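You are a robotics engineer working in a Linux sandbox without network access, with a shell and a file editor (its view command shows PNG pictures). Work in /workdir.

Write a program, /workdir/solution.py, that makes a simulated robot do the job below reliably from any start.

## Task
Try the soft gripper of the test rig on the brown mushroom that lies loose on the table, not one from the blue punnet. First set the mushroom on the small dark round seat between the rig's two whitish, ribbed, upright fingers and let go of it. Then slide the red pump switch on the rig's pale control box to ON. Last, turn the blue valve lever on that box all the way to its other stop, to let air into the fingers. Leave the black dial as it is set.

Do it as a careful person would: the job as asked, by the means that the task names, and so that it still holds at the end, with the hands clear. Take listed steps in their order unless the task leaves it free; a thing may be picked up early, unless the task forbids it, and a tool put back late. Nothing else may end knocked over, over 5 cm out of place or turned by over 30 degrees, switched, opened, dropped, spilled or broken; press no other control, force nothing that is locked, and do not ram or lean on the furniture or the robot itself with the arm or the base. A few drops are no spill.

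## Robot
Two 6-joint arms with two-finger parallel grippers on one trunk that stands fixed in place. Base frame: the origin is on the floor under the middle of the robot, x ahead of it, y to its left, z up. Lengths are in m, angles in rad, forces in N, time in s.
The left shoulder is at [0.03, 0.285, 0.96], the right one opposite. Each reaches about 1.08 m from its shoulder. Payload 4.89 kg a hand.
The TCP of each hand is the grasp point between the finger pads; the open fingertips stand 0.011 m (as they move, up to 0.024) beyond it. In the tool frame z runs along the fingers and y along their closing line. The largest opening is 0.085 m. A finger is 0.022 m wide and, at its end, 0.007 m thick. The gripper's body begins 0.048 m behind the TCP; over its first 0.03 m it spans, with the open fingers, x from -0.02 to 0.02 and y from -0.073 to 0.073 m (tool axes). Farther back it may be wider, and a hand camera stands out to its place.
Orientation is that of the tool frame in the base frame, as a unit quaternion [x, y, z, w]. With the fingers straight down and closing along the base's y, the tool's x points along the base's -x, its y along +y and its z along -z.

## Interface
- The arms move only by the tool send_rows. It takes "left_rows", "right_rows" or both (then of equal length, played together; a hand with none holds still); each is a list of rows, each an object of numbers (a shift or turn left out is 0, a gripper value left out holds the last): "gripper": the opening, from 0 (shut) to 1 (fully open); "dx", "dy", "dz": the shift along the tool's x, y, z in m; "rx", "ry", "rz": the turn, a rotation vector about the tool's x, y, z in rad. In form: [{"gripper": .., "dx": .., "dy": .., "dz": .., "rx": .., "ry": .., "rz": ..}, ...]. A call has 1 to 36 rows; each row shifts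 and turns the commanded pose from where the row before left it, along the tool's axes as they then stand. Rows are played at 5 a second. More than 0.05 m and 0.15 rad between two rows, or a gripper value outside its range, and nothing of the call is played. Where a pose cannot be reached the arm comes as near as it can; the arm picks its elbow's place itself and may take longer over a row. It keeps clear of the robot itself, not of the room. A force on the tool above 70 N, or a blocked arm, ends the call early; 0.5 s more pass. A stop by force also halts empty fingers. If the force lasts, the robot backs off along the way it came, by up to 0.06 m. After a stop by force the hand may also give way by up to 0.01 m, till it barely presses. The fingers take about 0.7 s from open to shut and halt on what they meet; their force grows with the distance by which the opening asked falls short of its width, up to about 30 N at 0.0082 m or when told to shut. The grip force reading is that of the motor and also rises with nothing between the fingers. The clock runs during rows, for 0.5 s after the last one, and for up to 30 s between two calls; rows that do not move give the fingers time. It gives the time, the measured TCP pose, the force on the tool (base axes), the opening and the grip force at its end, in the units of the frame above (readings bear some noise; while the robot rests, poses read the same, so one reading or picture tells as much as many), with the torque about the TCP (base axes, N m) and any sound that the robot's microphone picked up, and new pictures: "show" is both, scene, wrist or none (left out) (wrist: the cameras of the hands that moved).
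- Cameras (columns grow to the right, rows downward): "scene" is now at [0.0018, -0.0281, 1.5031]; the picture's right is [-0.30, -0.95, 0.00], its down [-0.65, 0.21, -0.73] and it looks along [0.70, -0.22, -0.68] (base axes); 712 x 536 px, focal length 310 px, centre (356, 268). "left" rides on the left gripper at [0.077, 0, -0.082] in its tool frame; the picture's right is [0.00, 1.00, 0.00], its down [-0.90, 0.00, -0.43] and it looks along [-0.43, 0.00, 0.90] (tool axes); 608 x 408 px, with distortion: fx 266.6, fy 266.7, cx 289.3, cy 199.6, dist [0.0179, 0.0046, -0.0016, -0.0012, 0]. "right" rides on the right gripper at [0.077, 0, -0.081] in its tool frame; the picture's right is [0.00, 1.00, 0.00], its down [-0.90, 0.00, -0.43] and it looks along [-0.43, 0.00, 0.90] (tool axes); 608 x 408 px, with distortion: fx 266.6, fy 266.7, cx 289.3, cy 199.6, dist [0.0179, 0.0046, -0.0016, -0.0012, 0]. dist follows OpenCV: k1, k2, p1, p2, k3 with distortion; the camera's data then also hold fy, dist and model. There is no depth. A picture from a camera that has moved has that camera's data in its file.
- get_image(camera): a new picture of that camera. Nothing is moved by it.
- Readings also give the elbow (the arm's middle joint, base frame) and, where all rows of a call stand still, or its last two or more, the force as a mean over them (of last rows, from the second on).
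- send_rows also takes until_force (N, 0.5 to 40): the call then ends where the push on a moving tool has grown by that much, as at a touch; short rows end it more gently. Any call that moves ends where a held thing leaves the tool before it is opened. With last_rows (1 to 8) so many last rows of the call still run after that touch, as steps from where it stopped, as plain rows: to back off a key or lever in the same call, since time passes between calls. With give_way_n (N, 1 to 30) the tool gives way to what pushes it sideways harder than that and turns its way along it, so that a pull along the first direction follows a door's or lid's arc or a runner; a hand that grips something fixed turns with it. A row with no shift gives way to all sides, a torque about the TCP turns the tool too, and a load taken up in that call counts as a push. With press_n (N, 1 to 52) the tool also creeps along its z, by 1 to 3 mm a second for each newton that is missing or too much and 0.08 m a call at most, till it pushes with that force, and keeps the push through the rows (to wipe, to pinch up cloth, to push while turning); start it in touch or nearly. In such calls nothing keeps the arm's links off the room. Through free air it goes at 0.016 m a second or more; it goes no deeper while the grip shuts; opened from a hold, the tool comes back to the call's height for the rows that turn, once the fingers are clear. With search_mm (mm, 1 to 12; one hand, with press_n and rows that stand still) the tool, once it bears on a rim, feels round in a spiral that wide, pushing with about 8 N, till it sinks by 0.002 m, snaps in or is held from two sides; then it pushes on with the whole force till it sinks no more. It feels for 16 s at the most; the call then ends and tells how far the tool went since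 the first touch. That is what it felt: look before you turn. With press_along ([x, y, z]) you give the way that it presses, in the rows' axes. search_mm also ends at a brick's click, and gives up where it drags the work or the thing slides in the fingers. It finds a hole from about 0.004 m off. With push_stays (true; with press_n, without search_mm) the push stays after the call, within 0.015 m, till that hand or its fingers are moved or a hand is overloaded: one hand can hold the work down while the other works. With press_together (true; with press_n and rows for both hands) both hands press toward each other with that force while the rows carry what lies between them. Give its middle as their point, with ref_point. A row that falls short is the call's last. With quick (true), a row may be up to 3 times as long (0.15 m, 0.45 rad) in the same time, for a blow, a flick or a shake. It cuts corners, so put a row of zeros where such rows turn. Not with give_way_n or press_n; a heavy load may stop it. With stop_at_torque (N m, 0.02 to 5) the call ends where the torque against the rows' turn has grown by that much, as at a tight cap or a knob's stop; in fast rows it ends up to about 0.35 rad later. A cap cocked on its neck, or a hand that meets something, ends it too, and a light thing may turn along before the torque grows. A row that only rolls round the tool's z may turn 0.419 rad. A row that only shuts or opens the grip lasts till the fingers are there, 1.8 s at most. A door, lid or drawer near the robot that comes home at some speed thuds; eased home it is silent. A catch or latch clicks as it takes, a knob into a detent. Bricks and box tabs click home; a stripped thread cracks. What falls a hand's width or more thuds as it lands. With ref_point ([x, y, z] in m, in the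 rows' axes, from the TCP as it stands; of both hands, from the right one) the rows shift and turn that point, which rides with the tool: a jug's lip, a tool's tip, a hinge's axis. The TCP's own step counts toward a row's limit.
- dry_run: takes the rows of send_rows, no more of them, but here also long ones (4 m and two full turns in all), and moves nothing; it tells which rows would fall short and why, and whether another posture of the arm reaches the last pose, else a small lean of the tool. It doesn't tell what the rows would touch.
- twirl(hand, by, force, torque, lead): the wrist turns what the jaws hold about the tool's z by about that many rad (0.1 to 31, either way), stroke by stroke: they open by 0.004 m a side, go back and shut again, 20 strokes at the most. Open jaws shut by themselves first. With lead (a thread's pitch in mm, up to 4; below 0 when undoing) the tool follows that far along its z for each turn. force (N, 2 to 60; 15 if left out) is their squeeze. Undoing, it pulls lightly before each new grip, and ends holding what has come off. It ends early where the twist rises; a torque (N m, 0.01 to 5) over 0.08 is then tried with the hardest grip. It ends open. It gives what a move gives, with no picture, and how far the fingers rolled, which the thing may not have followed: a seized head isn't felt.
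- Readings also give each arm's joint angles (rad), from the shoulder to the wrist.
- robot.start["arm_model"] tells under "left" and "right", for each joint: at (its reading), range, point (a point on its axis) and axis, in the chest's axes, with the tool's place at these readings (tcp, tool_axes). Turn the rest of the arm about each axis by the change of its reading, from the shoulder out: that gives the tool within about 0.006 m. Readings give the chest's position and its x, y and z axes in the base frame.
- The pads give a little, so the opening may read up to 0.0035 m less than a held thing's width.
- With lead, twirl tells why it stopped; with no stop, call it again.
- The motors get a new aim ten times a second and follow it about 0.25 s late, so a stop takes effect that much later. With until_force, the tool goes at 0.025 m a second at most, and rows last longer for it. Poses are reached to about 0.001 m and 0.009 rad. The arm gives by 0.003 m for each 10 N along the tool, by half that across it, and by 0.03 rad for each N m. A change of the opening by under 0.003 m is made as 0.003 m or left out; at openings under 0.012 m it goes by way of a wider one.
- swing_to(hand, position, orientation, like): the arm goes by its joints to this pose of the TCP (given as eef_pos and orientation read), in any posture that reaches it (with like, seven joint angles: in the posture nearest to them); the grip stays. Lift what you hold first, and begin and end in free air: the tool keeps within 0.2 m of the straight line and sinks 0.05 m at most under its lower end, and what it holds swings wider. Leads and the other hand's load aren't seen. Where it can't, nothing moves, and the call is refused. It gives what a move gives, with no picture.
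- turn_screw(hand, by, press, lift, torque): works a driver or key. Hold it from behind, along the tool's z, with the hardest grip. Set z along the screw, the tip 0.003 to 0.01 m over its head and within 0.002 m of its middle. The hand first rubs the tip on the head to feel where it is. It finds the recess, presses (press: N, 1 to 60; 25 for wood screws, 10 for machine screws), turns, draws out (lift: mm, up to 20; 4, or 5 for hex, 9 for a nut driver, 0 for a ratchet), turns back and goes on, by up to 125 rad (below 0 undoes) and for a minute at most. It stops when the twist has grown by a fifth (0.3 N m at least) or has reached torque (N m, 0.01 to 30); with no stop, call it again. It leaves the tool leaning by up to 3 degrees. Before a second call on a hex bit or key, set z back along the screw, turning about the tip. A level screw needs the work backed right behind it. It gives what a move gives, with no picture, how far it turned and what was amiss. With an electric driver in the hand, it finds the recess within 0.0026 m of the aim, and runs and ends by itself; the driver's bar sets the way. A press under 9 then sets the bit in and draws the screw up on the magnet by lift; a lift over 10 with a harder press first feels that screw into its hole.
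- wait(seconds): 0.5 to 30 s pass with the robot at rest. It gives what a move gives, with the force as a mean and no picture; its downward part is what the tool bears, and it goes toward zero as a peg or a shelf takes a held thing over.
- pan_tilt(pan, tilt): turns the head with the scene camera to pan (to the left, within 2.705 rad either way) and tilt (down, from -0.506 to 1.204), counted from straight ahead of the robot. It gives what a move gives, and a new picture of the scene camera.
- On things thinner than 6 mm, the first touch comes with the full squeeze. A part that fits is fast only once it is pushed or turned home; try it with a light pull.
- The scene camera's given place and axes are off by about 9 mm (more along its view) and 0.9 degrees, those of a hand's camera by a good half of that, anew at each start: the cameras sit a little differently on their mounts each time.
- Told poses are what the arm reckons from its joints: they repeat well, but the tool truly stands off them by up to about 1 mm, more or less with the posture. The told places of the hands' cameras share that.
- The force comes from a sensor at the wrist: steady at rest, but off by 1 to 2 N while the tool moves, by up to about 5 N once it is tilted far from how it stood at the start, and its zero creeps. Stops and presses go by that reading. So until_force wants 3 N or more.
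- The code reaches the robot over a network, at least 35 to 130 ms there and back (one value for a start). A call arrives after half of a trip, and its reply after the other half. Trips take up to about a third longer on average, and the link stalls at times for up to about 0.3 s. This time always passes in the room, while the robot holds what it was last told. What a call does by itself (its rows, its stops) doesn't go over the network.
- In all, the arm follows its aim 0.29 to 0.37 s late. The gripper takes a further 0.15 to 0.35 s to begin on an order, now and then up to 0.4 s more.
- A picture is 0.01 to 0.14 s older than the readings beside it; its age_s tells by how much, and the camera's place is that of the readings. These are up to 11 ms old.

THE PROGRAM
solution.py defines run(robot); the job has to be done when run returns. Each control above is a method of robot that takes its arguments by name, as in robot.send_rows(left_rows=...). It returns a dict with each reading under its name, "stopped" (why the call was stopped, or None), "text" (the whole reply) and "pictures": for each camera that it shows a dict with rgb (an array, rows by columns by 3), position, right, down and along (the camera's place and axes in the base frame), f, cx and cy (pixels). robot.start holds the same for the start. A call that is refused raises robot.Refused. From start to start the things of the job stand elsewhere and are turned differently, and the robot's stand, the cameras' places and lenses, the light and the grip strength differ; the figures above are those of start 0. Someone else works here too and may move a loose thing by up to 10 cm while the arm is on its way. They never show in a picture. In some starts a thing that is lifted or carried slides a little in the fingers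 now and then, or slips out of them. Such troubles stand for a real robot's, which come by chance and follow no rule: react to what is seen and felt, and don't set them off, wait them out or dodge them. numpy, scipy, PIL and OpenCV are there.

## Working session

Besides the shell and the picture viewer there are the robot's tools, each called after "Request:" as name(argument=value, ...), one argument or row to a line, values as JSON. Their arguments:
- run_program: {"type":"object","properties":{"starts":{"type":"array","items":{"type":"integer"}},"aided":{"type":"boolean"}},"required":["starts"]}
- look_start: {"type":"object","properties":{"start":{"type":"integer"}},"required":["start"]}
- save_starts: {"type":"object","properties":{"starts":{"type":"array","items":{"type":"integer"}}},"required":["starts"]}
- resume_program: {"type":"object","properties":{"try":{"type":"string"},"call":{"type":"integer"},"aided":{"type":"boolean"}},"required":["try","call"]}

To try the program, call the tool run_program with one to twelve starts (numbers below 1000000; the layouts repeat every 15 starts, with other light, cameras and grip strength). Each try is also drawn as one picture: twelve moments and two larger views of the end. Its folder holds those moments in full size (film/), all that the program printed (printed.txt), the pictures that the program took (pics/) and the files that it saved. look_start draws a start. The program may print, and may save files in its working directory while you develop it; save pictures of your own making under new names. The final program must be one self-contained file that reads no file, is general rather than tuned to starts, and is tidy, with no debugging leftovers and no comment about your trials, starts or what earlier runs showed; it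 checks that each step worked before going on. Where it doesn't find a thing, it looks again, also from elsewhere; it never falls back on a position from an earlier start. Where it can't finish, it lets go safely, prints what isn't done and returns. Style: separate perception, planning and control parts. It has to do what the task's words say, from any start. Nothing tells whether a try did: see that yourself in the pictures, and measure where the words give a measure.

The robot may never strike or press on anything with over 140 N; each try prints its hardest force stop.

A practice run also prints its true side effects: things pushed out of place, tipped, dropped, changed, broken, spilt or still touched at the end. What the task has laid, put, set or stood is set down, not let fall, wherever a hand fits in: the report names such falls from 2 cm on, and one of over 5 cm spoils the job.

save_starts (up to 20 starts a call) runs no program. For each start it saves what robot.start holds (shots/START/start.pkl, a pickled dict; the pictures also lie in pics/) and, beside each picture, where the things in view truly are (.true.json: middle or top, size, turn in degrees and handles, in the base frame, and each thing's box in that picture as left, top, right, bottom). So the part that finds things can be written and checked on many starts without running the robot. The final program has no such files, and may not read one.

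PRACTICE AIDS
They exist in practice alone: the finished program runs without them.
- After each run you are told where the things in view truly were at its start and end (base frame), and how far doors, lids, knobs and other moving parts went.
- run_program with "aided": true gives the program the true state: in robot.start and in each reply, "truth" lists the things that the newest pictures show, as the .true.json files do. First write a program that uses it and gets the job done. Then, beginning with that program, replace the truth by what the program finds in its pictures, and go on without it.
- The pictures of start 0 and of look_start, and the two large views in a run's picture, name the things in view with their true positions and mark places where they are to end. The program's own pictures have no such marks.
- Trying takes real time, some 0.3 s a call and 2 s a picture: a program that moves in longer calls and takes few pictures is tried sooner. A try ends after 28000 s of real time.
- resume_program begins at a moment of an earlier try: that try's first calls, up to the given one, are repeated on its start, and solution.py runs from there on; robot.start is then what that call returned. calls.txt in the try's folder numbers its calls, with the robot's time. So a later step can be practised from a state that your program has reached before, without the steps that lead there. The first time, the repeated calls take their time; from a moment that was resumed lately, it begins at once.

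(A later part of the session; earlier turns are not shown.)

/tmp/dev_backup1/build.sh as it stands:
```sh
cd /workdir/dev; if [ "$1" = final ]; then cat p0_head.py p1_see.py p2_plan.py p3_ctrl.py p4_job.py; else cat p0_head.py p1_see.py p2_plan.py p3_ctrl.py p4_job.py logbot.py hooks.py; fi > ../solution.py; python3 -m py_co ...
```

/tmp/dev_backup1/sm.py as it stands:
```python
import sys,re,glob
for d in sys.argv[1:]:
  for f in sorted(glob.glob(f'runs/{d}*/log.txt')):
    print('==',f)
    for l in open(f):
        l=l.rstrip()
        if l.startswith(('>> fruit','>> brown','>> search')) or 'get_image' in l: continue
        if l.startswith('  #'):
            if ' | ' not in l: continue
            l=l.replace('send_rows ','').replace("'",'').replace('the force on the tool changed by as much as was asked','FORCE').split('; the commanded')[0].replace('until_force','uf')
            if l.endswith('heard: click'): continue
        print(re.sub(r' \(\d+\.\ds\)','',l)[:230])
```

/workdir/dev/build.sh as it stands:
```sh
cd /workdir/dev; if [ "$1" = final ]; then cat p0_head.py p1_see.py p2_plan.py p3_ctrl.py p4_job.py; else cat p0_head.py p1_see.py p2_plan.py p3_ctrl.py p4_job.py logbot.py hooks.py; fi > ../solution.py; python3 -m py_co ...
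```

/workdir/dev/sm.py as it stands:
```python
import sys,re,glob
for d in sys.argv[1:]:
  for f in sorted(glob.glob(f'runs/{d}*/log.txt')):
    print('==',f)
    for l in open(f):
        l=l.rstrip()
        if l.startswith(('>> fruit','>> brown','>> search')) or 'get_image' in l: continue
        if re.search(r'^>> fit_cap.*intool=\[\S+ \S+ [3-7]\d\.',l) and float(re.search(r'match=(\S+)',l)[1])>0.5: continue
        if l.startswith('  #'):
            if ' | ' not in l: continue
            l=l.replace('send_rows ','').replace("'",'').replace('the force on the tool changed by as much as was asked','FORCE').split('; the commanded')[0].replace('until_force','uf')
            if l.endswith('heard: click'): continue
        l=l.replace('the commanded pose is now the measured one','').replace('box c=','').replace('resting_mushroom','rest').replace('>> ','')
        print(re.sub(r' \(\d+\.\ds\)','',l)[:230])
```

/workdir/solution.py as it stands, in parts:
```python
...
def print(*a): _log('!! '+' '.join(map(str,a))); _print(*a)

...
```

Request:
run_program(
  starts=[101,102,103,104,105,106,107,108],
)

```text
start 101: the program ran to its end; ended at 169 s after 80 calls; force stops 0; side effects: none; picture: runs/036_start101/film.png
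truly, at the start (base frame, m): brown mushroom middle [0.325, 0.232, 0.819], turned -153.0 degrees; seat between the soft fingers top [0.655, -0.1, 0.853], turned -90.0 degrees; air pump switch middle [0.817, -0.022, 0.897], slid to 0.0 (shut 0.0, open 0.016); air valve middle [0.825, -0.161, 0.901], turned to -50.0 degrees (shut -50.0, open 50.0); force gauge middle [0.461, -0.28, 1.042], slid to -0.0 (shut 0.0, open 0.065); tester lever middle [0.552, -0.331, 1.122], turned to -0.0 degrees (shut 0.0, open 90.0); gauge power key middle [0.428, -0.264, 0.995], slid to -0.0 (shut 0.0, open 0.002); gauge zero key middle [0.428, -0.296, 0.995], slid to -0.0 (shut 0.0, open 0.002); lime middle [0.47, 0.269, 0.824]; left soft finger tip middle [0.655, -0.054, 0.908], turned to -0.0 degrees (shut 0.0, open 40.0); right soft finger tip middle [0.655, -0.146, 0.908], turned to -0.0 degrees (shut 0.0, open 40.0); left soft finger upper link middle [0.655, -0.053, 0.885], turned to -0.1 degrees (shut 0.0, open 40.0); right soft finger upper link middle [0.655, -0.147, 0.885], turned to -0.1 degrees (shut 0.0, open 40.0); left soft finger lower link middle [0.655, -0.053, 0.862], turned to -0.1 degrees (shut 0.0, open 40.0); right soft finger lower link middle [0.655, -0.147, 0.862], turned to -0.1 degrees (shut 0.0, open 40.0); left soft finger root middle [0.655, -0.053, 0.839], turned to -0.2 degrees (shut 0.0, open 40.0)
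truly, at the end (base frame, m): brown mushroom middle [0.655, -0.098, 0.873], turned 158.0 degrees; seat between the soft fingers top [0.655, -0.1, 0.853], turned -90.0 degrees; air pump switch middle [0.833, -0.022, 0.897], slid to 0.016 (shut 0.0, open 0.016); air valve middle [0.825, -0.18, 0.901], turned to 50.0 degrees (shut -50.0, open 50.0); tester lever middle [0.552, -0.331, 1.122], turned to -0.0 degrees (shut 0.0, open 90.0); force gauge middle [0.461, -0.28, 1.042], slid to -0.0 (shut 0.0, open 0.065); gauge zero key middle [0.428, -0.296, 0.995], slid to -0.0 (shut 0.0, open 0.002); gauge power key middle [0.428, -0.264, 0.995], slid to -0.0 (shut 0.0, open 0.002)
truly, parts that move: air pump switch slides from 0 (shut) to 16 (open) mm: 0 at the start, 0 to 16 on the way, 16 at the end; air valve turns from -50 (shut) to 50 (open) degrees: -50 at the start, -50 to 50 on the way, 50 at the end; force gauge slides from 0 (shut) to 65 (open) mm: -0 at the start, -0 to -0 on the way, -0 at the end; tester lever turns from 0 (shut) to 90 (open) degrees: -0 at the start, -0 to -0 on the way, -0 at the end; gauge power key slides from 0 (shut) to 2 (open) mm: -0 at the start, -0 to -0 on the way, -0 at the end; gauge zero key slides from 0 (shut) to 2 (open) mm: -0 at the start, -0 to -0 on the way, -0 at the end; left soft finger tip turns from 0 (shut) to 40 (open) degrees: -0 at the start, -0 to 12.8 on the way, 12.8 at the end; right soft finger tip turns from 0 (shut) to 40 (open) degrees: -0 at the start, -0 to 12.8 on the way, 12.8 at the end
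Done: the mushroom is on the seat, the pump is on and the valve is open.

start 102: the program ran to its end; ended at 177 s after 80 calls; force stops 0; side effects: none; picture: runs/036_start102/film.png
truly, at the start (base frame, m): brown mushroom middle [0.516, 0.279, 0.819], turned 159.0 degrees; seat between the soft fingers top [0.705, -0.15, 0.853], turned -90.0 degrees; air pump switch middle [0.867, -0.072, 0.897], slid to 0.0 (shut 0.0, open 0.016); air valve middle [0.875, -0.21, 0.901], turned to -50.0 degrees (shut -50.0, open 50.0); force gauge middle [0.511, -0.33, 1.042], slid to -0.0 (shut 0.0, open 0.065); gauge power key middle [0.478, -0.314, 0.995], slid to -0.0 (shut 0.0, open 0.002); gauge zero key middle [0.478, -0.346, 0.995], slid to -0.0 (shut 0.0, open 0.002); right soft finger tip middle [0.705, -0.196, 0.908], turned to -0.0 degrees (shut 0.0, open 40.0); right soft finger upper link middle [0.705, -0.197, 0.885], turned to -0.1 degrees (shut 0.0, open 40.0); left soft finger tip middle [0.705, -0.104, 0.908], turned to -0.0 degrees (shut 0.0, open 40.0); right soft finger lower link middle [0.705, -0.197, 0.862], turned to -0.1 degrees (shut 0.0, open 40.0); left soft finger upper link middle [0.705, -0.103, 0.885], turned to -0.1 degrees (shut 0.0, open 40.0); right soft finger root middle [0.705, -0.197, 0.839], turned to -0.2 degrees (shut 0.0, open 40.0); left soft finger lower link middle [0.705, -0.103, 0.862], turned to -0.1 degrees (shut 0.0, open 40.0); left soft finger root middle [0.705, -0.103, 0.839], turned to -0.2 degrees (shut 0.0, open 40.0)
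truly, at the end (base frame, m): brown mushroom middle [0.704, -0.151, 0.873], turned 136.0 degrees; seat between the soft fingers top [0.705, -0.15, 0.853], turned -90.0 degrees; air pump switch middle [0.883, -0.072, 0.897], slid to 0.016 (shut 0.0, open 0.016); air valve middle [0.875, -0.23, 0.901], turned to 50.0 degrees (shut -50.0, open 50.0); tester lever middle [0.602, -0.38, 1.122], turned to -0.0 degrees (shut 0.0, open 90.0); force gauge middle [0.511, -0.33, 1.042], slid to -0.0 (shut 0.0, open 0.065); gauge zero key middle [0.478, -0.346, 0.995], slid to -0.0 (shut 0.0, open 0.002); gauge power key middle [0.478, -0.314, 0.995], slid to -0.0 (shut 0.0, open 0.002)
truly, parts that move: air pump switch slides from 0 (shut) to 16 (open) mm: 0 at the start, 0 to 16 on the way, 16 at the end; air valve turns from -50 (shut) to 50 (open) degrees: -50 at the start, -50 to 50 on the way, 50 at the end; force gauge slides from 0 (shut) to 65 (open) mm: -0 at the start, -0 to -0 on the way, -0 at the end; gauge power key slides from 0 (shut) to 2 (open) mm: -0 at the start, -0 to -0 on the way, -0 at the end; gauge zero key slides from 0 (shut) to 2 (open) mm: -0 at the start, -0 to -0 on the way, -0 at the end; right soft finger tip turns from 0 (shut) to 40 (open) degrees: -0 at the start, -0 to 12.8 on the way, 12.8 at the end; right soft finger upper link turns from 0 (shut) to 40 (open) degrees: -0.1 at the start, -0.1 to 11.5 on the way, 11.5 at the end; left soft finger tip turns from 0 (shut) to 40 (open) degrees: -0 at the start, -0 to 12.8 on the way, 12.8 at the end
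Done: the mushroom is on the seat, the pump is on and the valve is open.

start 103: the program ran to its end; ended at 238 s after 133 calls; force stops 0; side effects: none; picture: runs/036_start103/film.png
truly, at the start (base frame, m): brown mushroom middle [1.023, 0.027, 0.819], turned -4.0 degrees; seat between the soft fingers top [0.668, 0.032, 0.853], turned 135.0 degrees; air pump switch middle [0.609, -0.138, 0.897], slid to 0.0 (shut 0.0, open 0.016); air valve middle [0.505, -0.046, 0.901], turned to -50.0 degrees (shut -50.0, open 50.0); tester lever middle [0.578, 0.268, 1.122], turned to -0.0 degrees (shut 0.0, open 90.0); force gauge middle [0.678, 0.296, 1.042], slid to -0.0 (shut 0.0, open 0.065); right soft finger tip middle [0.636, 0.064, 0.908], turned to -0.0 degrees (shut 0.0, open 40.0); right soft finger upper link middle [0.635, 0.065, 0.885], turned to -0.1 degrees (shut 0.0, open 40.0); finger rig plug middle [0.37, 0.052, 0.915], turned 135.0 degrees; right soft finger lower link middle [0.635, 0.065, 0.862], turned to -0.1 degrees (shut 0.0, open 40.0); left soft finger tip middle [0.701, -0.001, 0.908], turned to -0.0 degrees (shut 0.0, open 40.0); right soft finger root middle [0.635, 0.065, 0.839], turned to -0.2 degrees (shut 0.0, open 40.0); left soft finger upper link middle [0.701, -0.001, 0.885], turned to -0.1 degrees (shut 0.0, open 40.0); pressure regulator middle [0.553, -0.091, 0.898], turned to 120.0 degrees (shut 0.0, open 270.0); air hose middle [0.587, 0.014, 0.821]; left soft finger lower link middle [0.701, -0.001, 0.862], turned to -0.1 degrees (shut 0.0, open 40.0)
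truly, at the end (base frame, m): brown mushroom middle [0.669, 0.031, 0.873], turned 106.0 degrees; seat between the soft fingers top [0.668, 0.032, 0.853], turned 135.0 degrees; air pump switch middle [0.598, -0.149, 0.897], slid to 0.016 (shut 0.0, open 0.016); air valve middle [0.492, -0.032, 0.901], turned to 50.0 degrees (shut -50.0, open 50.0); tester lever middle [0.578, 0.268, 1.122], turned to -0.0 degrees (shut 0.0, open 90.0)
truly, parts that move: air pump switch slides from 0 (shut) to 16 (open) mm: 0 at the start, 0 to 16 on the way, 16 at the end; air valve turns from -50 (shut) to 50 (open) degrees: -50 at the start, -50 to 50 on the way, 50 at the end; tester lever turns from 0 (shut) to 90 (open) degrees: -0 at the start, -0 to -0 on the way, -0 at the end; force gauge slides from 0 (shut) to 65 (open) mm: -0 at the start, -0 to -0 on the way, -0 at the end; right soft finger tip turns from 0 (shut) to 40 (open) degrees: -0 at the start, -0 to 12.8 on the way, 12.8 at the end; right soft finger upper link turns from 0 (shut) to 40 (open) degrees: -0.1 at the start, -0.1 to 12.3 on the way, 12.3 at the end; right soft finger lower link turns from 0 (shut) to 40 (open) degrees: -0.1 at the start, -0.1 to 11 on the way, 11 at the end; left soft finger tip turns from 0 (shut) to 40 (open) degrees: -0 at the start, -0 to 12.8 on the way, 12.8 at the end
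Looking again: the mushroom has slipped in the fingers.
Done: the mushroom is on the seat, the pump is on and the valve is open.

start 104: the program ran to its end; ended at 177 s after 86 calls; force stops 0; side effects: none; picture: runs/036_start104/film.png
truly, at the start (base frame, m): brown mushroom middle [0.337, 0.119, 0.819], turned 96.0 degrees; seat between the soft fingers top [0.655, 0.0, 0.853], turned -90.0 degrees; air pump switch middle [0.817, 0.078, 0.897], slid to 0.0 (shut 0.0, open 0.016); air valve middle [0.825, -0.06, 0.901], turned to -50.0 degrees (shut -50.0, open 50.0); force gauge middle [0.461, -0.18, 1.042], slid to -0.0 (shut 0.0, open 0.065); tester lever middle [0.552, -0.23, 1.122], turned to -0.0 degrees (shut 0.0, open 90.0); gauge power key middle [0.428, -0.164, 0.995], slid to -0.0 (shut 0.0, open 0.002); gauge zero key middle [0.428, -0.196, 0.995], slid to -0.0 (shut 0.0, open 0.002); left soft finger tip middle [0.655, 0.046, 0.908], turned to -0.0 degrees (shut 0.0, open 40.0); left soft finger upper link middle [0.655, 0.047, 0.885], turned to -0.1 degrees (shut 0.0, open 40.0); left soft finger lower link middle [0.655, 0.047, 0.862], turned to -0.1 degrees (shut 0.0, open 40.0); right soft finger tip middle [0.655, -0.046, 0.908], turned to -0.0 degrees (shut 0.0, open 40.0)
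truly, at the end (base frame, m): brown mushroom middle [0.656, 0.002, 0.873], turned 80.0 degrees; seat between the soft fingers top [0.655, 0.0, 0.853], turned -90.0 degrees; air pump switch middle [0.833, 0.078, 0.897], slid to 0.016 (shut 0.0, open 0.016); air valve middle [0.825, -0.08, 0.901], turned to 50.0 degrees (shut -50.0, open 50.0); tester lever middle [0.552, -0.23, 1.122], turned to -0.0 degrees (shut 0.0, open 90.0); force gauge middle [0.461, -0.18, 1.042], slid to -0.0 (shut 0.0, open 0.065)
truly, parts that move: air pump switch slides from 0 (shut) to 16 (open) mm: 0 at the start, 0 to 16 on the way, 16 at the end; air valve turns from -50 (shut) to 50 (open) degrees: -50 at the start, -50 to 50 on the way, 50 at the end; force gauge slides from 0 (shut) to 65 (open) mm: -0 at the start, -0 to -0 on the way, -0 at the end; tester lever turns from 0 (shut) to 90 (open) degrees: -0 at the start, -0 to -0 on the way, -0 at the end; gauge power key slides from 0 (shut) to 2 (open) mm: -0 at the start, -0 to -0 on the way, -0 at the end; gauge zero key slides from 0 (shut) to 2 (open) mm: -0 at the start, -0 to -0 on the way, -0 at the end; left soft finger tip turns from 0 (shut) to 40 (open) degrees: -0 at the start, -0 to 12.8 on the way, 12.8 at the end; left soft finger upper link turns from 0 (shut) to 40 (open) degrees: -0.1 at the start, -0.1 to 11.8 on the way, 11.8 at the end
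Done: the mushroom is on the seat, the pump is on and the valve is open.

start 105: the program ran to its end; ended at 172 s after 86 calls; force stops 0; side effects: none; picture: runs/036_start105/film.png
truly, at the start (base frame, m): brown mushroom middle [0.925, 0.016, 0.819], turned 110.0 degrees; seat between the soft fingers top [0.739, -0.039, 0.853], turned 135.0 degrees; air pump switch middle [0.68, -0.209, 0.897], slid to 0.0 (shut 0.0, open 0.016); air valve middle [0.576, -0.116, 0.901], turned to -50.0 degrees (shut -50.0, open 50.0); pressure regulator middle [0.624, -0.161, 0.898], turned to 120.0 degrees (shut 0.0, open 270.0); finger rig plug middle [0.441, -0.018, 0.915], turned 135.0 degrees
truly, at the end (base frame, m): brown mushroom middle [0.739, -0.039, 0.873], turned 53.0 degrees; seat between the soft fingers top [0.739, -0.039, 0.853], turned 135.0 degrees; air pump switch middle [0.668, -0.22, 0.897], slid to 0.016 (shut 0.0, open 0.016); air valve middle [0.562, -0.103, 0.901], turned to 50.0 degrees (shut -50.0, open 50.0)
truly, parts that move: air pump switch slides from 0 (shut) to 16 (open) mm: 0 at the start, 0 to 16 on the way, 16 at the end; air valve turns from -50 (shut) to 50 (open) degrees: -50 at the start, -50 to 50 on the way, 50 at the end; pressure regulator turns from 0 (shut) to 270 (open) degrees: 120 at the start, 120 to 120 on the way, 120 at the end; right soft finger tip turns from 0 (shut) to 40 (open) degrees: -0 at the start, -0 to 12.8 on the way, 12.8 at the end; left soft finger tip turns from 0 (shut) to 40 (open) degrees: -0 at the start, -0 to 12.8 on the way, 12.8 at the end; right soft finger upper link turns from 0 (shut) to 40 (open) degrees: -0.1 at the start, -0.1 to 12.1 on the way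, 12.1 at the end; left soft finger upper link turns from 0 (shut) to 40 (open) degrees: -0.1 at the start, -0.1 to 12.1 on the way, 12.1 at the end; right soft finger lower link turns from 0 (shut) to 40 (open) degrees: -0.1 at the start, -0.1 to 10.4 on the way, 10.4 at the end
Done: the mushroom is on the seat, the pump is on and the valve is open.

start 106: the program ran to its end; ended at 171 s after 80 calls; force stops 0; side effects: none; picture: runs/036_start106/film.png
truly, at the start (base frame, m): brown mushroom middle [0.377, 0.186, 0.819], turned 75.0 degrees; seat between the soft fingers top [0.705, -0.1, 0.853], turned -90.0 degrees; air pump switch middle [0.867, -0.022, 0.897], slid to 0.0 (shut 0.0, open 0.016); air valve middle [0.875, -0.161, 0.901], turned to -50.0 degrees (shut -50.0, open 50.0); force gauge middle [0.511, -0.28, 1.042], slid to -0.0 (shut 0.0, open 0.065); gauge power key middle [0.478, -0.264, 0.995], slid to -0.0 (shut 0.0, open 0.002); gauge zero key middle [0.478, -0.296, 0.995], slid to -0.0 (shut 0.0, open 0.002); lime middle [0.481, 0.377, 0.824]; right soft finger tip middle [0.705, -0.146, 0.908], turned to -0.0 degrees (shut 0.0, open 40.0); left soft finger tip middle [0.705, -0.054, 0.908], turned to -0.0 degrees (shut 0.0, open 40.0); right soft finger upper link middle [0.705, -0.147, 0.885], turned to -0.1 degrees (shut 0.0, open 40.0); left soft finger upper link middle [0.705, -0.053, 0.885], turned to -0.1 degrees (shut 0.0, open 40.0); right soft finger lower link middle [0.705, -0.147, 0.862], turned to -0.1 degrees (shut 0.0, open 40.0); left soft finger lower link middle [0.705, -0.053, 0.862], turned to -0.1 degrees (shut 0.0, open 40.0); right soft finger root middle [0.705, -0.147, 0.839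], turned to -0.2 degrees (shut 0.0, open 40.0); left soft finger root middle [0.705, -0.053, 0.839], turned to -0.2 degrees (shut 0.0, open 40.0)
truly, at the end (base frame, m): brown mushroom middle [0.706, -0.1, 0.873], turned 37.0 degrees; seat between the soft fingers top [0.705, -0.1, 0.853], turned -90.0 degrees; air pump switch middle [0.883, -0.022, 0.897], slid to 0.016 (shut 0.0, open 0.016); air valve middle [0.875, -0.18, 0.901], turned to 50.0 degrees (shut -50.0, open 50.0); tester lever middle [0.602, -0.331, 1.122], turned to -0.0 degrees (shut 0.0, open 90.0); force gauge middle [0.511, -0.28, 1.042], slid to -0.0 (shut 0.0, open 0.065); gauge zero key middle [0.478, -0.296, 0.995], slid to -0.0 (shut 0.0, open 0.002); gauge power key middle [0.478, -0.264, 0.995], slid to -0.0 (shut 0.0, open 0.002)
truly, parts that move: air pump switch slides from 0 (shut) to 16 (open) mm: 0 at the start, 0 to 16 on the way, 16 at the end; air valve turns from -50 (shut) to 50 (open) degrees: -50 at the start, -50 to 50 on the way, 50 at the end; force gauge slides from 0 (shut) to 65 (open) mm: -0 at the start, -0 to -0 on the way, -0 at the end; gauge power key slides from 0 (shut) to 2 (open) mm: -0 at the start, -0 to -0 on the way, -0 at the end; gauge zero key slides from 0 (shut) to 2 (open) mm: -0 at the start, -0 to -0 on the way, -0 at the end; right soft finger tip turns from 0 (shut) to 40 (open) degrees: -0 at the start, -0 to 12.8 on the way, 12.8 at the end; left soft finger tip turns from 0 (shut) to 40 (open) degrees: -0 at the start, -0 to 12.8 on the way, 12.8 at the end; right soft finger upper link turns from 0 (shut) to 40 (open) degrees: -0.1 at the start, -0.1 to 11.8 on the way, 11.8 at the end
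Done: the mushroom is on the seat, the pump is on and the valve is open.

start 107: the program ran to its end; ended at 181 s after 80 calls; force stops 0; side effects: none; picture: runs/036_start107/film.png
truly, at the start (base frame, m): brown mushroom middle [0.449, -0.06, 0.819], turned -141.0 degrees; seat between the soft fingers top [0.655, 0.0, 0.853], turned -90.0 degrees; air pump switch middle [0.817, 0.078, 0.897], slid to 0.0 (shut 0.0, open 0.016); air valve middle [0.825, -0.06, 0.901], turned to -50.0 degrees (shut -50.0, open 50.0); tester lever middle [0.552, -0.23, 1.122], turned to -0.0 degrees (shut 0.0, open 90.0); force gauge middle [0.461, -0.18, 1.042], slid to -0.0 (shut 0.0, open 0.065); gauge zero key middle [0.428, -0.196, 0.995], slid to -0.0 (shut 0.0, open 0.002); gauge power key middle [0.428, -0.164, 0.995], slid to -0.0 (shut 0.0, open 0.002); left soft finger tip middle [0.655, 0.046, 0.908], turned to -0.0 degrees (shut 0.0, open 40.0); left soft finger upper link middle [0.655, 0.047, 0.885], turned to -0.1 degrees (shut 0.0, open 40.0); left soft finger lower link middle [0.655, 0.047, 0.862], turned to -0.1 degrees (shut 0.0, open 40.0); right soft finger tip middle [0.655, -0.046, 0.908], turned to -0.0 degrees (shut 0.0, open 40.0); lime middle [0.47, 0.292, 0.824]; left soft finger root middle [0.655, 0.047, 0.839], turned to -0.2 degrees (shut 0.0, open 40.0); right soft finger upper link middle [0.655, -0.047, 0.885], turned to -0.1 degrees (shut 0.0, open 40.0); right soft finger lower link middle [0.655, -0.047, 0.862], turned to -0.1 degrees (shut 0.0, open 40.0)
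truly, at the end (base frame, m): brown mushroom middle [0.656, -0.002, 0.873], turned -146.0 degrees; seat between the soft fingers top [0.655, 0.0, 0.853], turned -90.0 degrees; air pump switch middle [0.833, 0.078, 0.897], slid to 0.016 (shut 0.0, open 0.016); air valve middle [0.825, -0.08, 0.901], turned to 50.0 degrees (shut -50.0, open 50.0); tester lever middle [0.552, -0.23, 1.122], turned to -0.0 degrees (shut 0.0, open 90.0)
truly, parts that move: air pump switch slides from 0 (shut) to 16 (open) mm: 0 at the start, 0 to 16 on the way, 16 at the end; air valve turns from -50 (shut) to 50 (open) degrees: -50 at the start, -50 to 50 on the way, 50 at the end; tester lever turns from 0 (shut) to 90 (open) degrees: -0 at the start, -0 to -0 on the way, -0 at the end; force gauge slides from 0 (shut) to 65 (open) mm: -0 at the start, -0 to -0 on the way, -0 at the end; gauge zero key slides from 0 (shut) to 2 (open) mm: -0 at the start, -0 to -0 on the way, -0 at the end; gauge power key slides from 0 (shut) to 2 (open) mm: -0 at the start, -0 to -0 on the way, -0 at the end; left soft finger tip turns from 0 (shut) to 40 (open) degrees: -0 at the start, -0 to 12.8 on the way, 12.8 at the end; left soft finger upper link turns from 0 (shut) to 40 (open) degrees: -0.1 at the start, -0.1 to 12 on the way, 12 at the end
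Done: the mushroom is on the seat, the pump is on and the valve is open.

start 108: the program ran to its end; ended at 210 s after 96 calls; force stops 0; side effects: none; picture: runs/036_start108/film.png
truly, at the start (base frame, m): brown mushroom middle [0.773, 0.302, 0.819], turned -151.0 degrees; seat between the soft fingers top [0.675, -0.18, 0.853], turned -135.0 degrees; air pump switch middle [0.845, -0.24, 0.897], slid to 0.0 (shut 0.0, open 0.016); air valve middle [0.753, -0.343, 0.901], turned to -50.0 degrees (shut -50.0, open 50.0); tester lever middle [0.439, -0.27, 1.122], turned to -0.0 degrees (shut 0.0, open 90.0); force gauge middle [0.411, -0.171, 1.042], slid to -0.0 (shut 0.0, open 0.065); gauge power key middle [0.399, -0.136, 0.995], slid to -0.0 (shut 0.0, open 0.002); gauge zero key middle [0.376, -0.158, 0.995], slid to -0.0 (shut 0.0, open 0.002); finger rig plug middle [0.655, -0.478, 0.915], turned -135.0 degrees; right soft finger tip middle [0.643, -0.213, 0.908], turned to -0.0 degrees (shut 0.0, open 40.0); right soft finger upper link middle [0.642, -0.213, 0.885], turned to -0.1 degrees (shut 0.0, open 40.0); finger rig cord middle [0.652, -0.422, 0.818]; right soft finger lower link middle [0.642, -0.213, 0.862], turned to -0.1 degrees (shut 0.0, open 40.0); right soft finger root middle [0.642, -0.213, 0.839], turned to -0.2 degrees (shut 0.0, open 40.0); pressure regulator middle [0.798, -0.295, 0.898], turned to 120.0 degrees (shut 0.0, open 270.0); air hose middle [0.693, -0.262, 0.821]
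truly, at the end (base frame, m): brown mushroom middle [0.674, -0.181, 0.873], turned -138.0 degrees; seat between the soft fingers top [0.675, -0.18, 0.853], turned -135.0 degrees; air pump switch middle [0.856, -0.251, 0.897], slid to 0.016 (shut 0.0, open 0.016); air valve middle [0.739, -0.357, 0.901], turned to 50.0 degrees (shut -50.0, open 50.0); tester lever middle [0.439, -0.27, 1.122], turned to -0.0 degrees (shut 0.0, open 90.0)
truly, parts that move: air pump switch slides from 0 (shut) to 16 (open) mm: 0 at the start, 0 to 16 on the way, 16 at the end; air valve turns from -50 (shut) to 50 (open) degrees: -50 at the start, -50 to 50 on the way, 50 at the end; tester lever turns from 0 (shut) to 90 (open) degrees: -0 at the start, -0 to -0 on the way, -0 at the end; force gauge slides from 0 (shut) to 65 (open) mm: -0 at the start, -0 to -0 on the way, -0 at the end; gauge power key slides from 0 (shut) to 2 (open) mm: -0 at the start, -0 to -0 on the way, -0 at the end; gauge zero key slides from 0 (shut) to 2 (open) mm: -0 at the start, -0 to -0 on the way, -0 at the end; right soft finger tip turns from 0 (shut) to 40 (open) degrees: -0 at the start, -0 to 12.8 on the way, 12.8 at the end; right soft finger upper link turns from 0 (shut) to 40 (open) degrees: -0.1 at the start, -0.1 to 11.9 on the way, 11.9 at the end
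Done: the mushroom is on the seat, the pump is on and the valve is open.
```

```bash
cd /workdir; python3 dev/sm.py 036_start103 | cut -c1-200; python3 dev/sm.py 036_start108 | cut -c1-200
```

```text
== runs/036_start103/log.txt
measure_rig [0.6688 0.0312 0.8009] -135.25 mount [-2.2 -0.7 3.6 -12.4 0.4 3.8] match 0.87
rest [1.0221 0.0268 0.8185] tilt=0 az=-67 match=0.78 intool=[29.4 1.5 126.0] 
fit_cap [1.026  0.0286 0.8191] tilt=1 az=-52 match=0.61 intool=[-1.3 0.1 11.0] 
fit_cap [1.0253 0.0287 0.8198] tilt=4 az=-165 match=0.66 intool=[-0.9 0.5 10.0] 
fit_cap [0.7953 0.0695 0.8373] tilt=12 az=74 match=0.75 intool=[0.3 0.3 9.4] 
!! Looking again: the mushroom has slipped in the fingers.
fit_cap [0.7952 0.0706 0.837 ] tilt=18 az=75 match=0.73 intool=[-0.5 0.4 10.6] 
rest [0.7954 0.0678 0.8191] tilt=0 az=-38 match=0.85 intool=[31.3 4.6 123.6] 
fit_cap [0.7948 0.0681 0.819 ] tilt=0 az=-5 match=0.79 intool=[-0.5 0.4 4.6] 
fit_cap [0.7948 0.0684 0.8183] tilt=3 az=-34 match=0.81 intool=[-0.8 0.3 5.5] 
fit_cap [0.6676 0.0313 0.8884] tilt=2 az=58 match=0.92 intool=[-2.0 0.9 5.8] 
rest [0.6688 0.0303 0.8734] tilt=0 az=-106 match=0.87 intool=[33.0 -1.0 123.9] 
  #116 {right_rows: 16, uf: 5} t=196.6 p=[0.6105, -0.1368, 0.9177] F=[0.8, 0.4, -0.5] w=0.0 g=22.2 | stopped in row 11 (right hand): FORCE
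read_switch 14.9 match 0.79 true None
  #125 {right_rows: 17, uf: 5} t=223.8 p=[0.5071, -0.0172, 0.918] F=[1.6, 0.0, -0.1] w=0.0 g=23.0 | heard: click | stopped in row 10 (right hand): FORCE
read_valve 50.1 match 0.86 true None
fit_cap [0.6684 0.0306 0.8734] tilt=0 az=56 match=0.68 intool=[32.4 0.6 123.3] 
!! Done: the mushroom is on the seat, the pump is on and the valve is open.
== runs/036_start108/log.txt
measure_rig [ 0.6754 -0.1791  0.8001] -44.89 mount [0.0 1.3 -4.9 -0.3 3.9 -3.2] match 0.90
rest [0.7731 0.3035 0.8196] tilt=0 az=34 match=0.90 intool=[33.7 3.6 122.0] 
fit_cap [0.7722 0.3023 0.8201] tilt=0 az=-158 match=0.64 intool=[0.4 0.2 4.3] 
fit_cap [0.7722 0.3022 0.8214] tilt=8 az=-178 match=0.97 intool=[0.7 0.3 2.2] 
fit_cap [ 0.6763 -0.1775  0.89  ] tilt=15 az=-165 match=0.95 intool=[-0.7 0.5 4.7] 
rest [ 0.674  -0.1798  0.8731] tilt=0 az=-146 match=0.92 intool=[32.8 -0.7 123.7] 
measure_rig [ 0.6756 -0.179   0.8001] -44.98 mount [2.7 0.9 5.0 3.0 -3.6 -8.7] match 0.84
  #79 {right_rows: 16, uf: 5} t=158.7 p=[0.8397, -0.2369, 0.9191] F=[0.2, 0.1, 0.8] w=0.0 g=21.7 | heard: click | stopped in row 12 (right hand): FORCE
read_switch 14.8 match 0.55 true None
  #88 {right_rows: 17, uf: 5} t=195.3 p=[0.7249, -0.3409, 0.9166] F=[0.9, 1.1, 0.8] w=0.0 g=21.7 | heard: click | stopped in row 11 (right hand): FORCE
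read_valve 51.8 match 0.95 true None
fit_cap [ 0.6751 -0.18    0.873 ] tilt=0 az=118 match=0.72 intool=[31.4 0.9 122.7] 
!! Done: the mushroom is on the seat, the pump is on and the valve is open.
```

View /workdir/runs/036_start103/film.png

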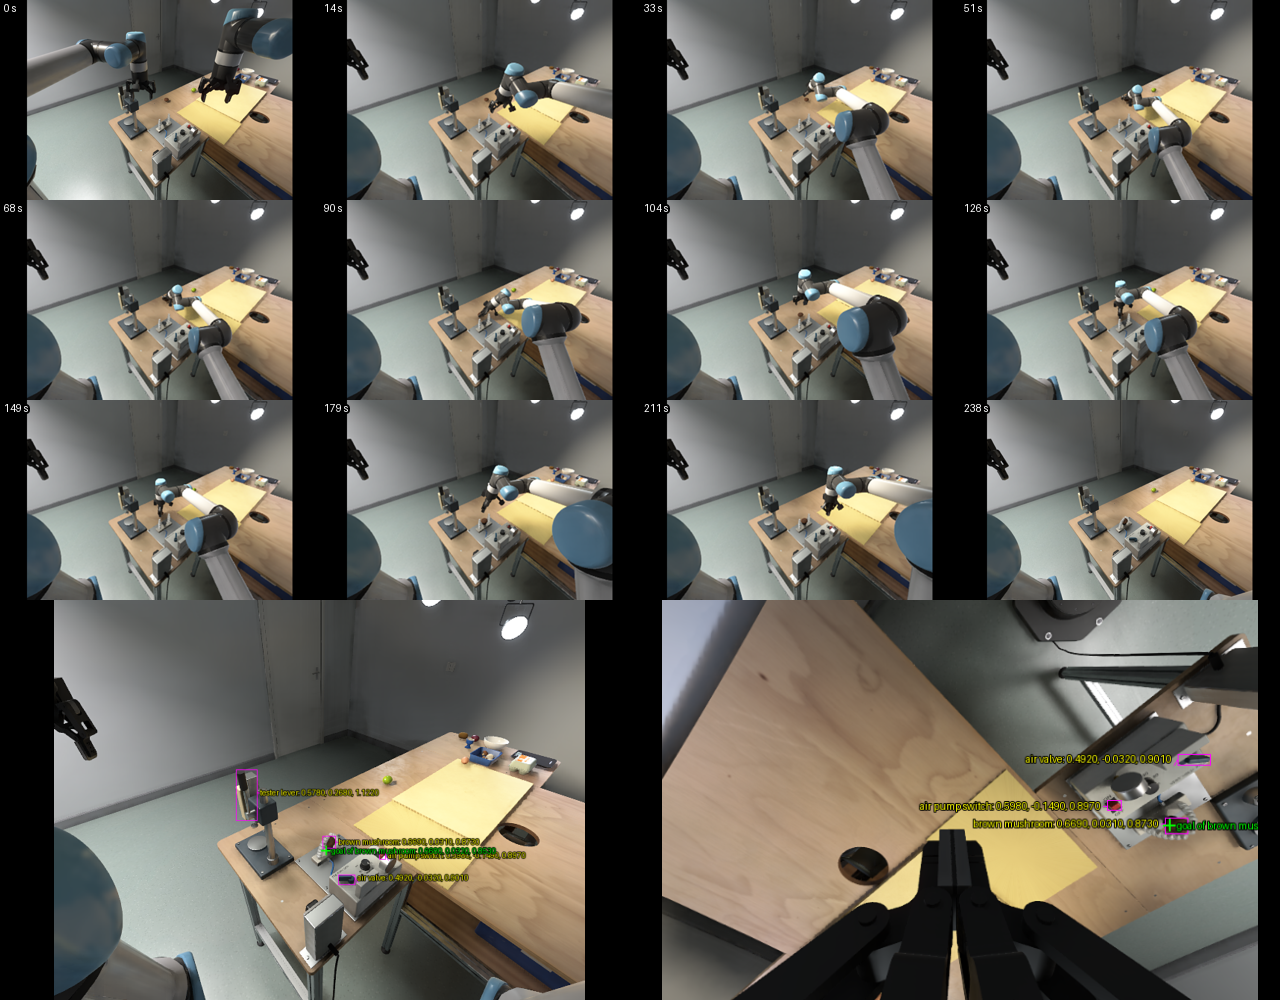

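```bash
cd /workdir; sh dev/build.sh final; python3 - <<'EOF'
import ast,re,collections
src=open('solution.py').read()
t=ast.parse(src)
names=set()
for n in ast.walk(t):
    if isinstance(n,(ast.FunctionDef,ast.ClassDef)): names.add(n.name)
    elif isinstance(n,ast.Name) and isinstance(n.ctx,ast.Store): names.add(n.id)
    elif isinstance(n,ast.arg): names.add(n.arg)
    elif isinstance(n,ast.alias): names.add(n.asname or n.name)
    elif isinstance(n,ast.Attribute) and isinstance(n.ctx,ast.Store): names.add(n.attr)
c=collections.Counter(re.findall(r'\w+',src))
print([n for n in names if c[n]<2])
# unused locals/args per function
for f in ast.walk(t):
    if isinstance(f,ast.FunctionDef):
        st={a.arg for a in f.args.args}|{n.id for n in ast.walk(f) if isinstance(n,ast.Name) and isinstance(n.ctx,ast.Store)}
        ld={n.id for n in ast.walk(f) if isinstance(n,ast.Name) and isinstance(n.ctx,ast.Load)}
        u=st-ld-{'_','self'}
        if u: print(f.name,u)
print(max(map(len,src.split('\n'))))
print(re.findall(r'.*(?:truth|open\(|pickle|trial|debug|earlier run).*',src))
EOF
grep -n '^$' solution.py | awk -F: '{if($1==p+1){r++}else{r=0}; if(r>=2)print "3 blanks at",$1; p=$1}'; grep -n -B3 '^# =====' solution.py | head -60
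```

```text
1474 ../solution.py
['run']
120
[]
22-    """A step could not be done."""
23-
24-
25:# ======================================================================
26-# Shapes
27:# ======================================================================
--
233-    def out_of(self, frame):
234-        return Mushroom(frame.out(self.centre), frame.axes @ self.axis)
235-
236:# ======================================================================
237-# Perception
238:# ======================================================================
--
582-    x, y, z = rig.into(mushroom.centre)
583-    return np.hypot(x, y) < 0.6 * SEAT_RADIUS and CAP_HALF_HEIGHT - 0.005 < z - SEAT_TOP < CAP_CENTRE + 0.005
584-
585:# ======================================================================
586-# Planning
587:# ======================================================================
--
1006-    found = space.best_paths(paths, np.sqrt(lean_cost(turns)) + 0.1 * askew, needed=0.002, roomy=0.015)
1007-    return (found[0][0], paths[found[0][1]]) if found else None
1008-
1009:# ======================================================================
1010-# Control
1011:# ======================================================================
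--
1126-        return np.vstack([np.c_[centres[0], radii], np.c_[gripper, [0.08, 0.095]]])
1127-
1128-
1129:# ======================================================================
1130-# The job
1131:# ======================================================================
```

```bash
cd /workdir; for f in p1_see p2_plan p3_ctrl; do sed -i '1i\\' dev/$f.py; done; sh dev/build.sh final; grep -n -B3 '^# Perception\|^# Planning\|^# Control' solution.py; md5sum solution.py
```

```text
1477 ../solution.py
235-
236-
237-# ======================================================================
238:# Perception
--
585-
586-
587-# ======================================================================
588:# Planning
--
1010-
1011-
1012-# ======================================================================
1013:# Control
b9830bcd584766da592a4a2e8cc1a846  solution.py
```

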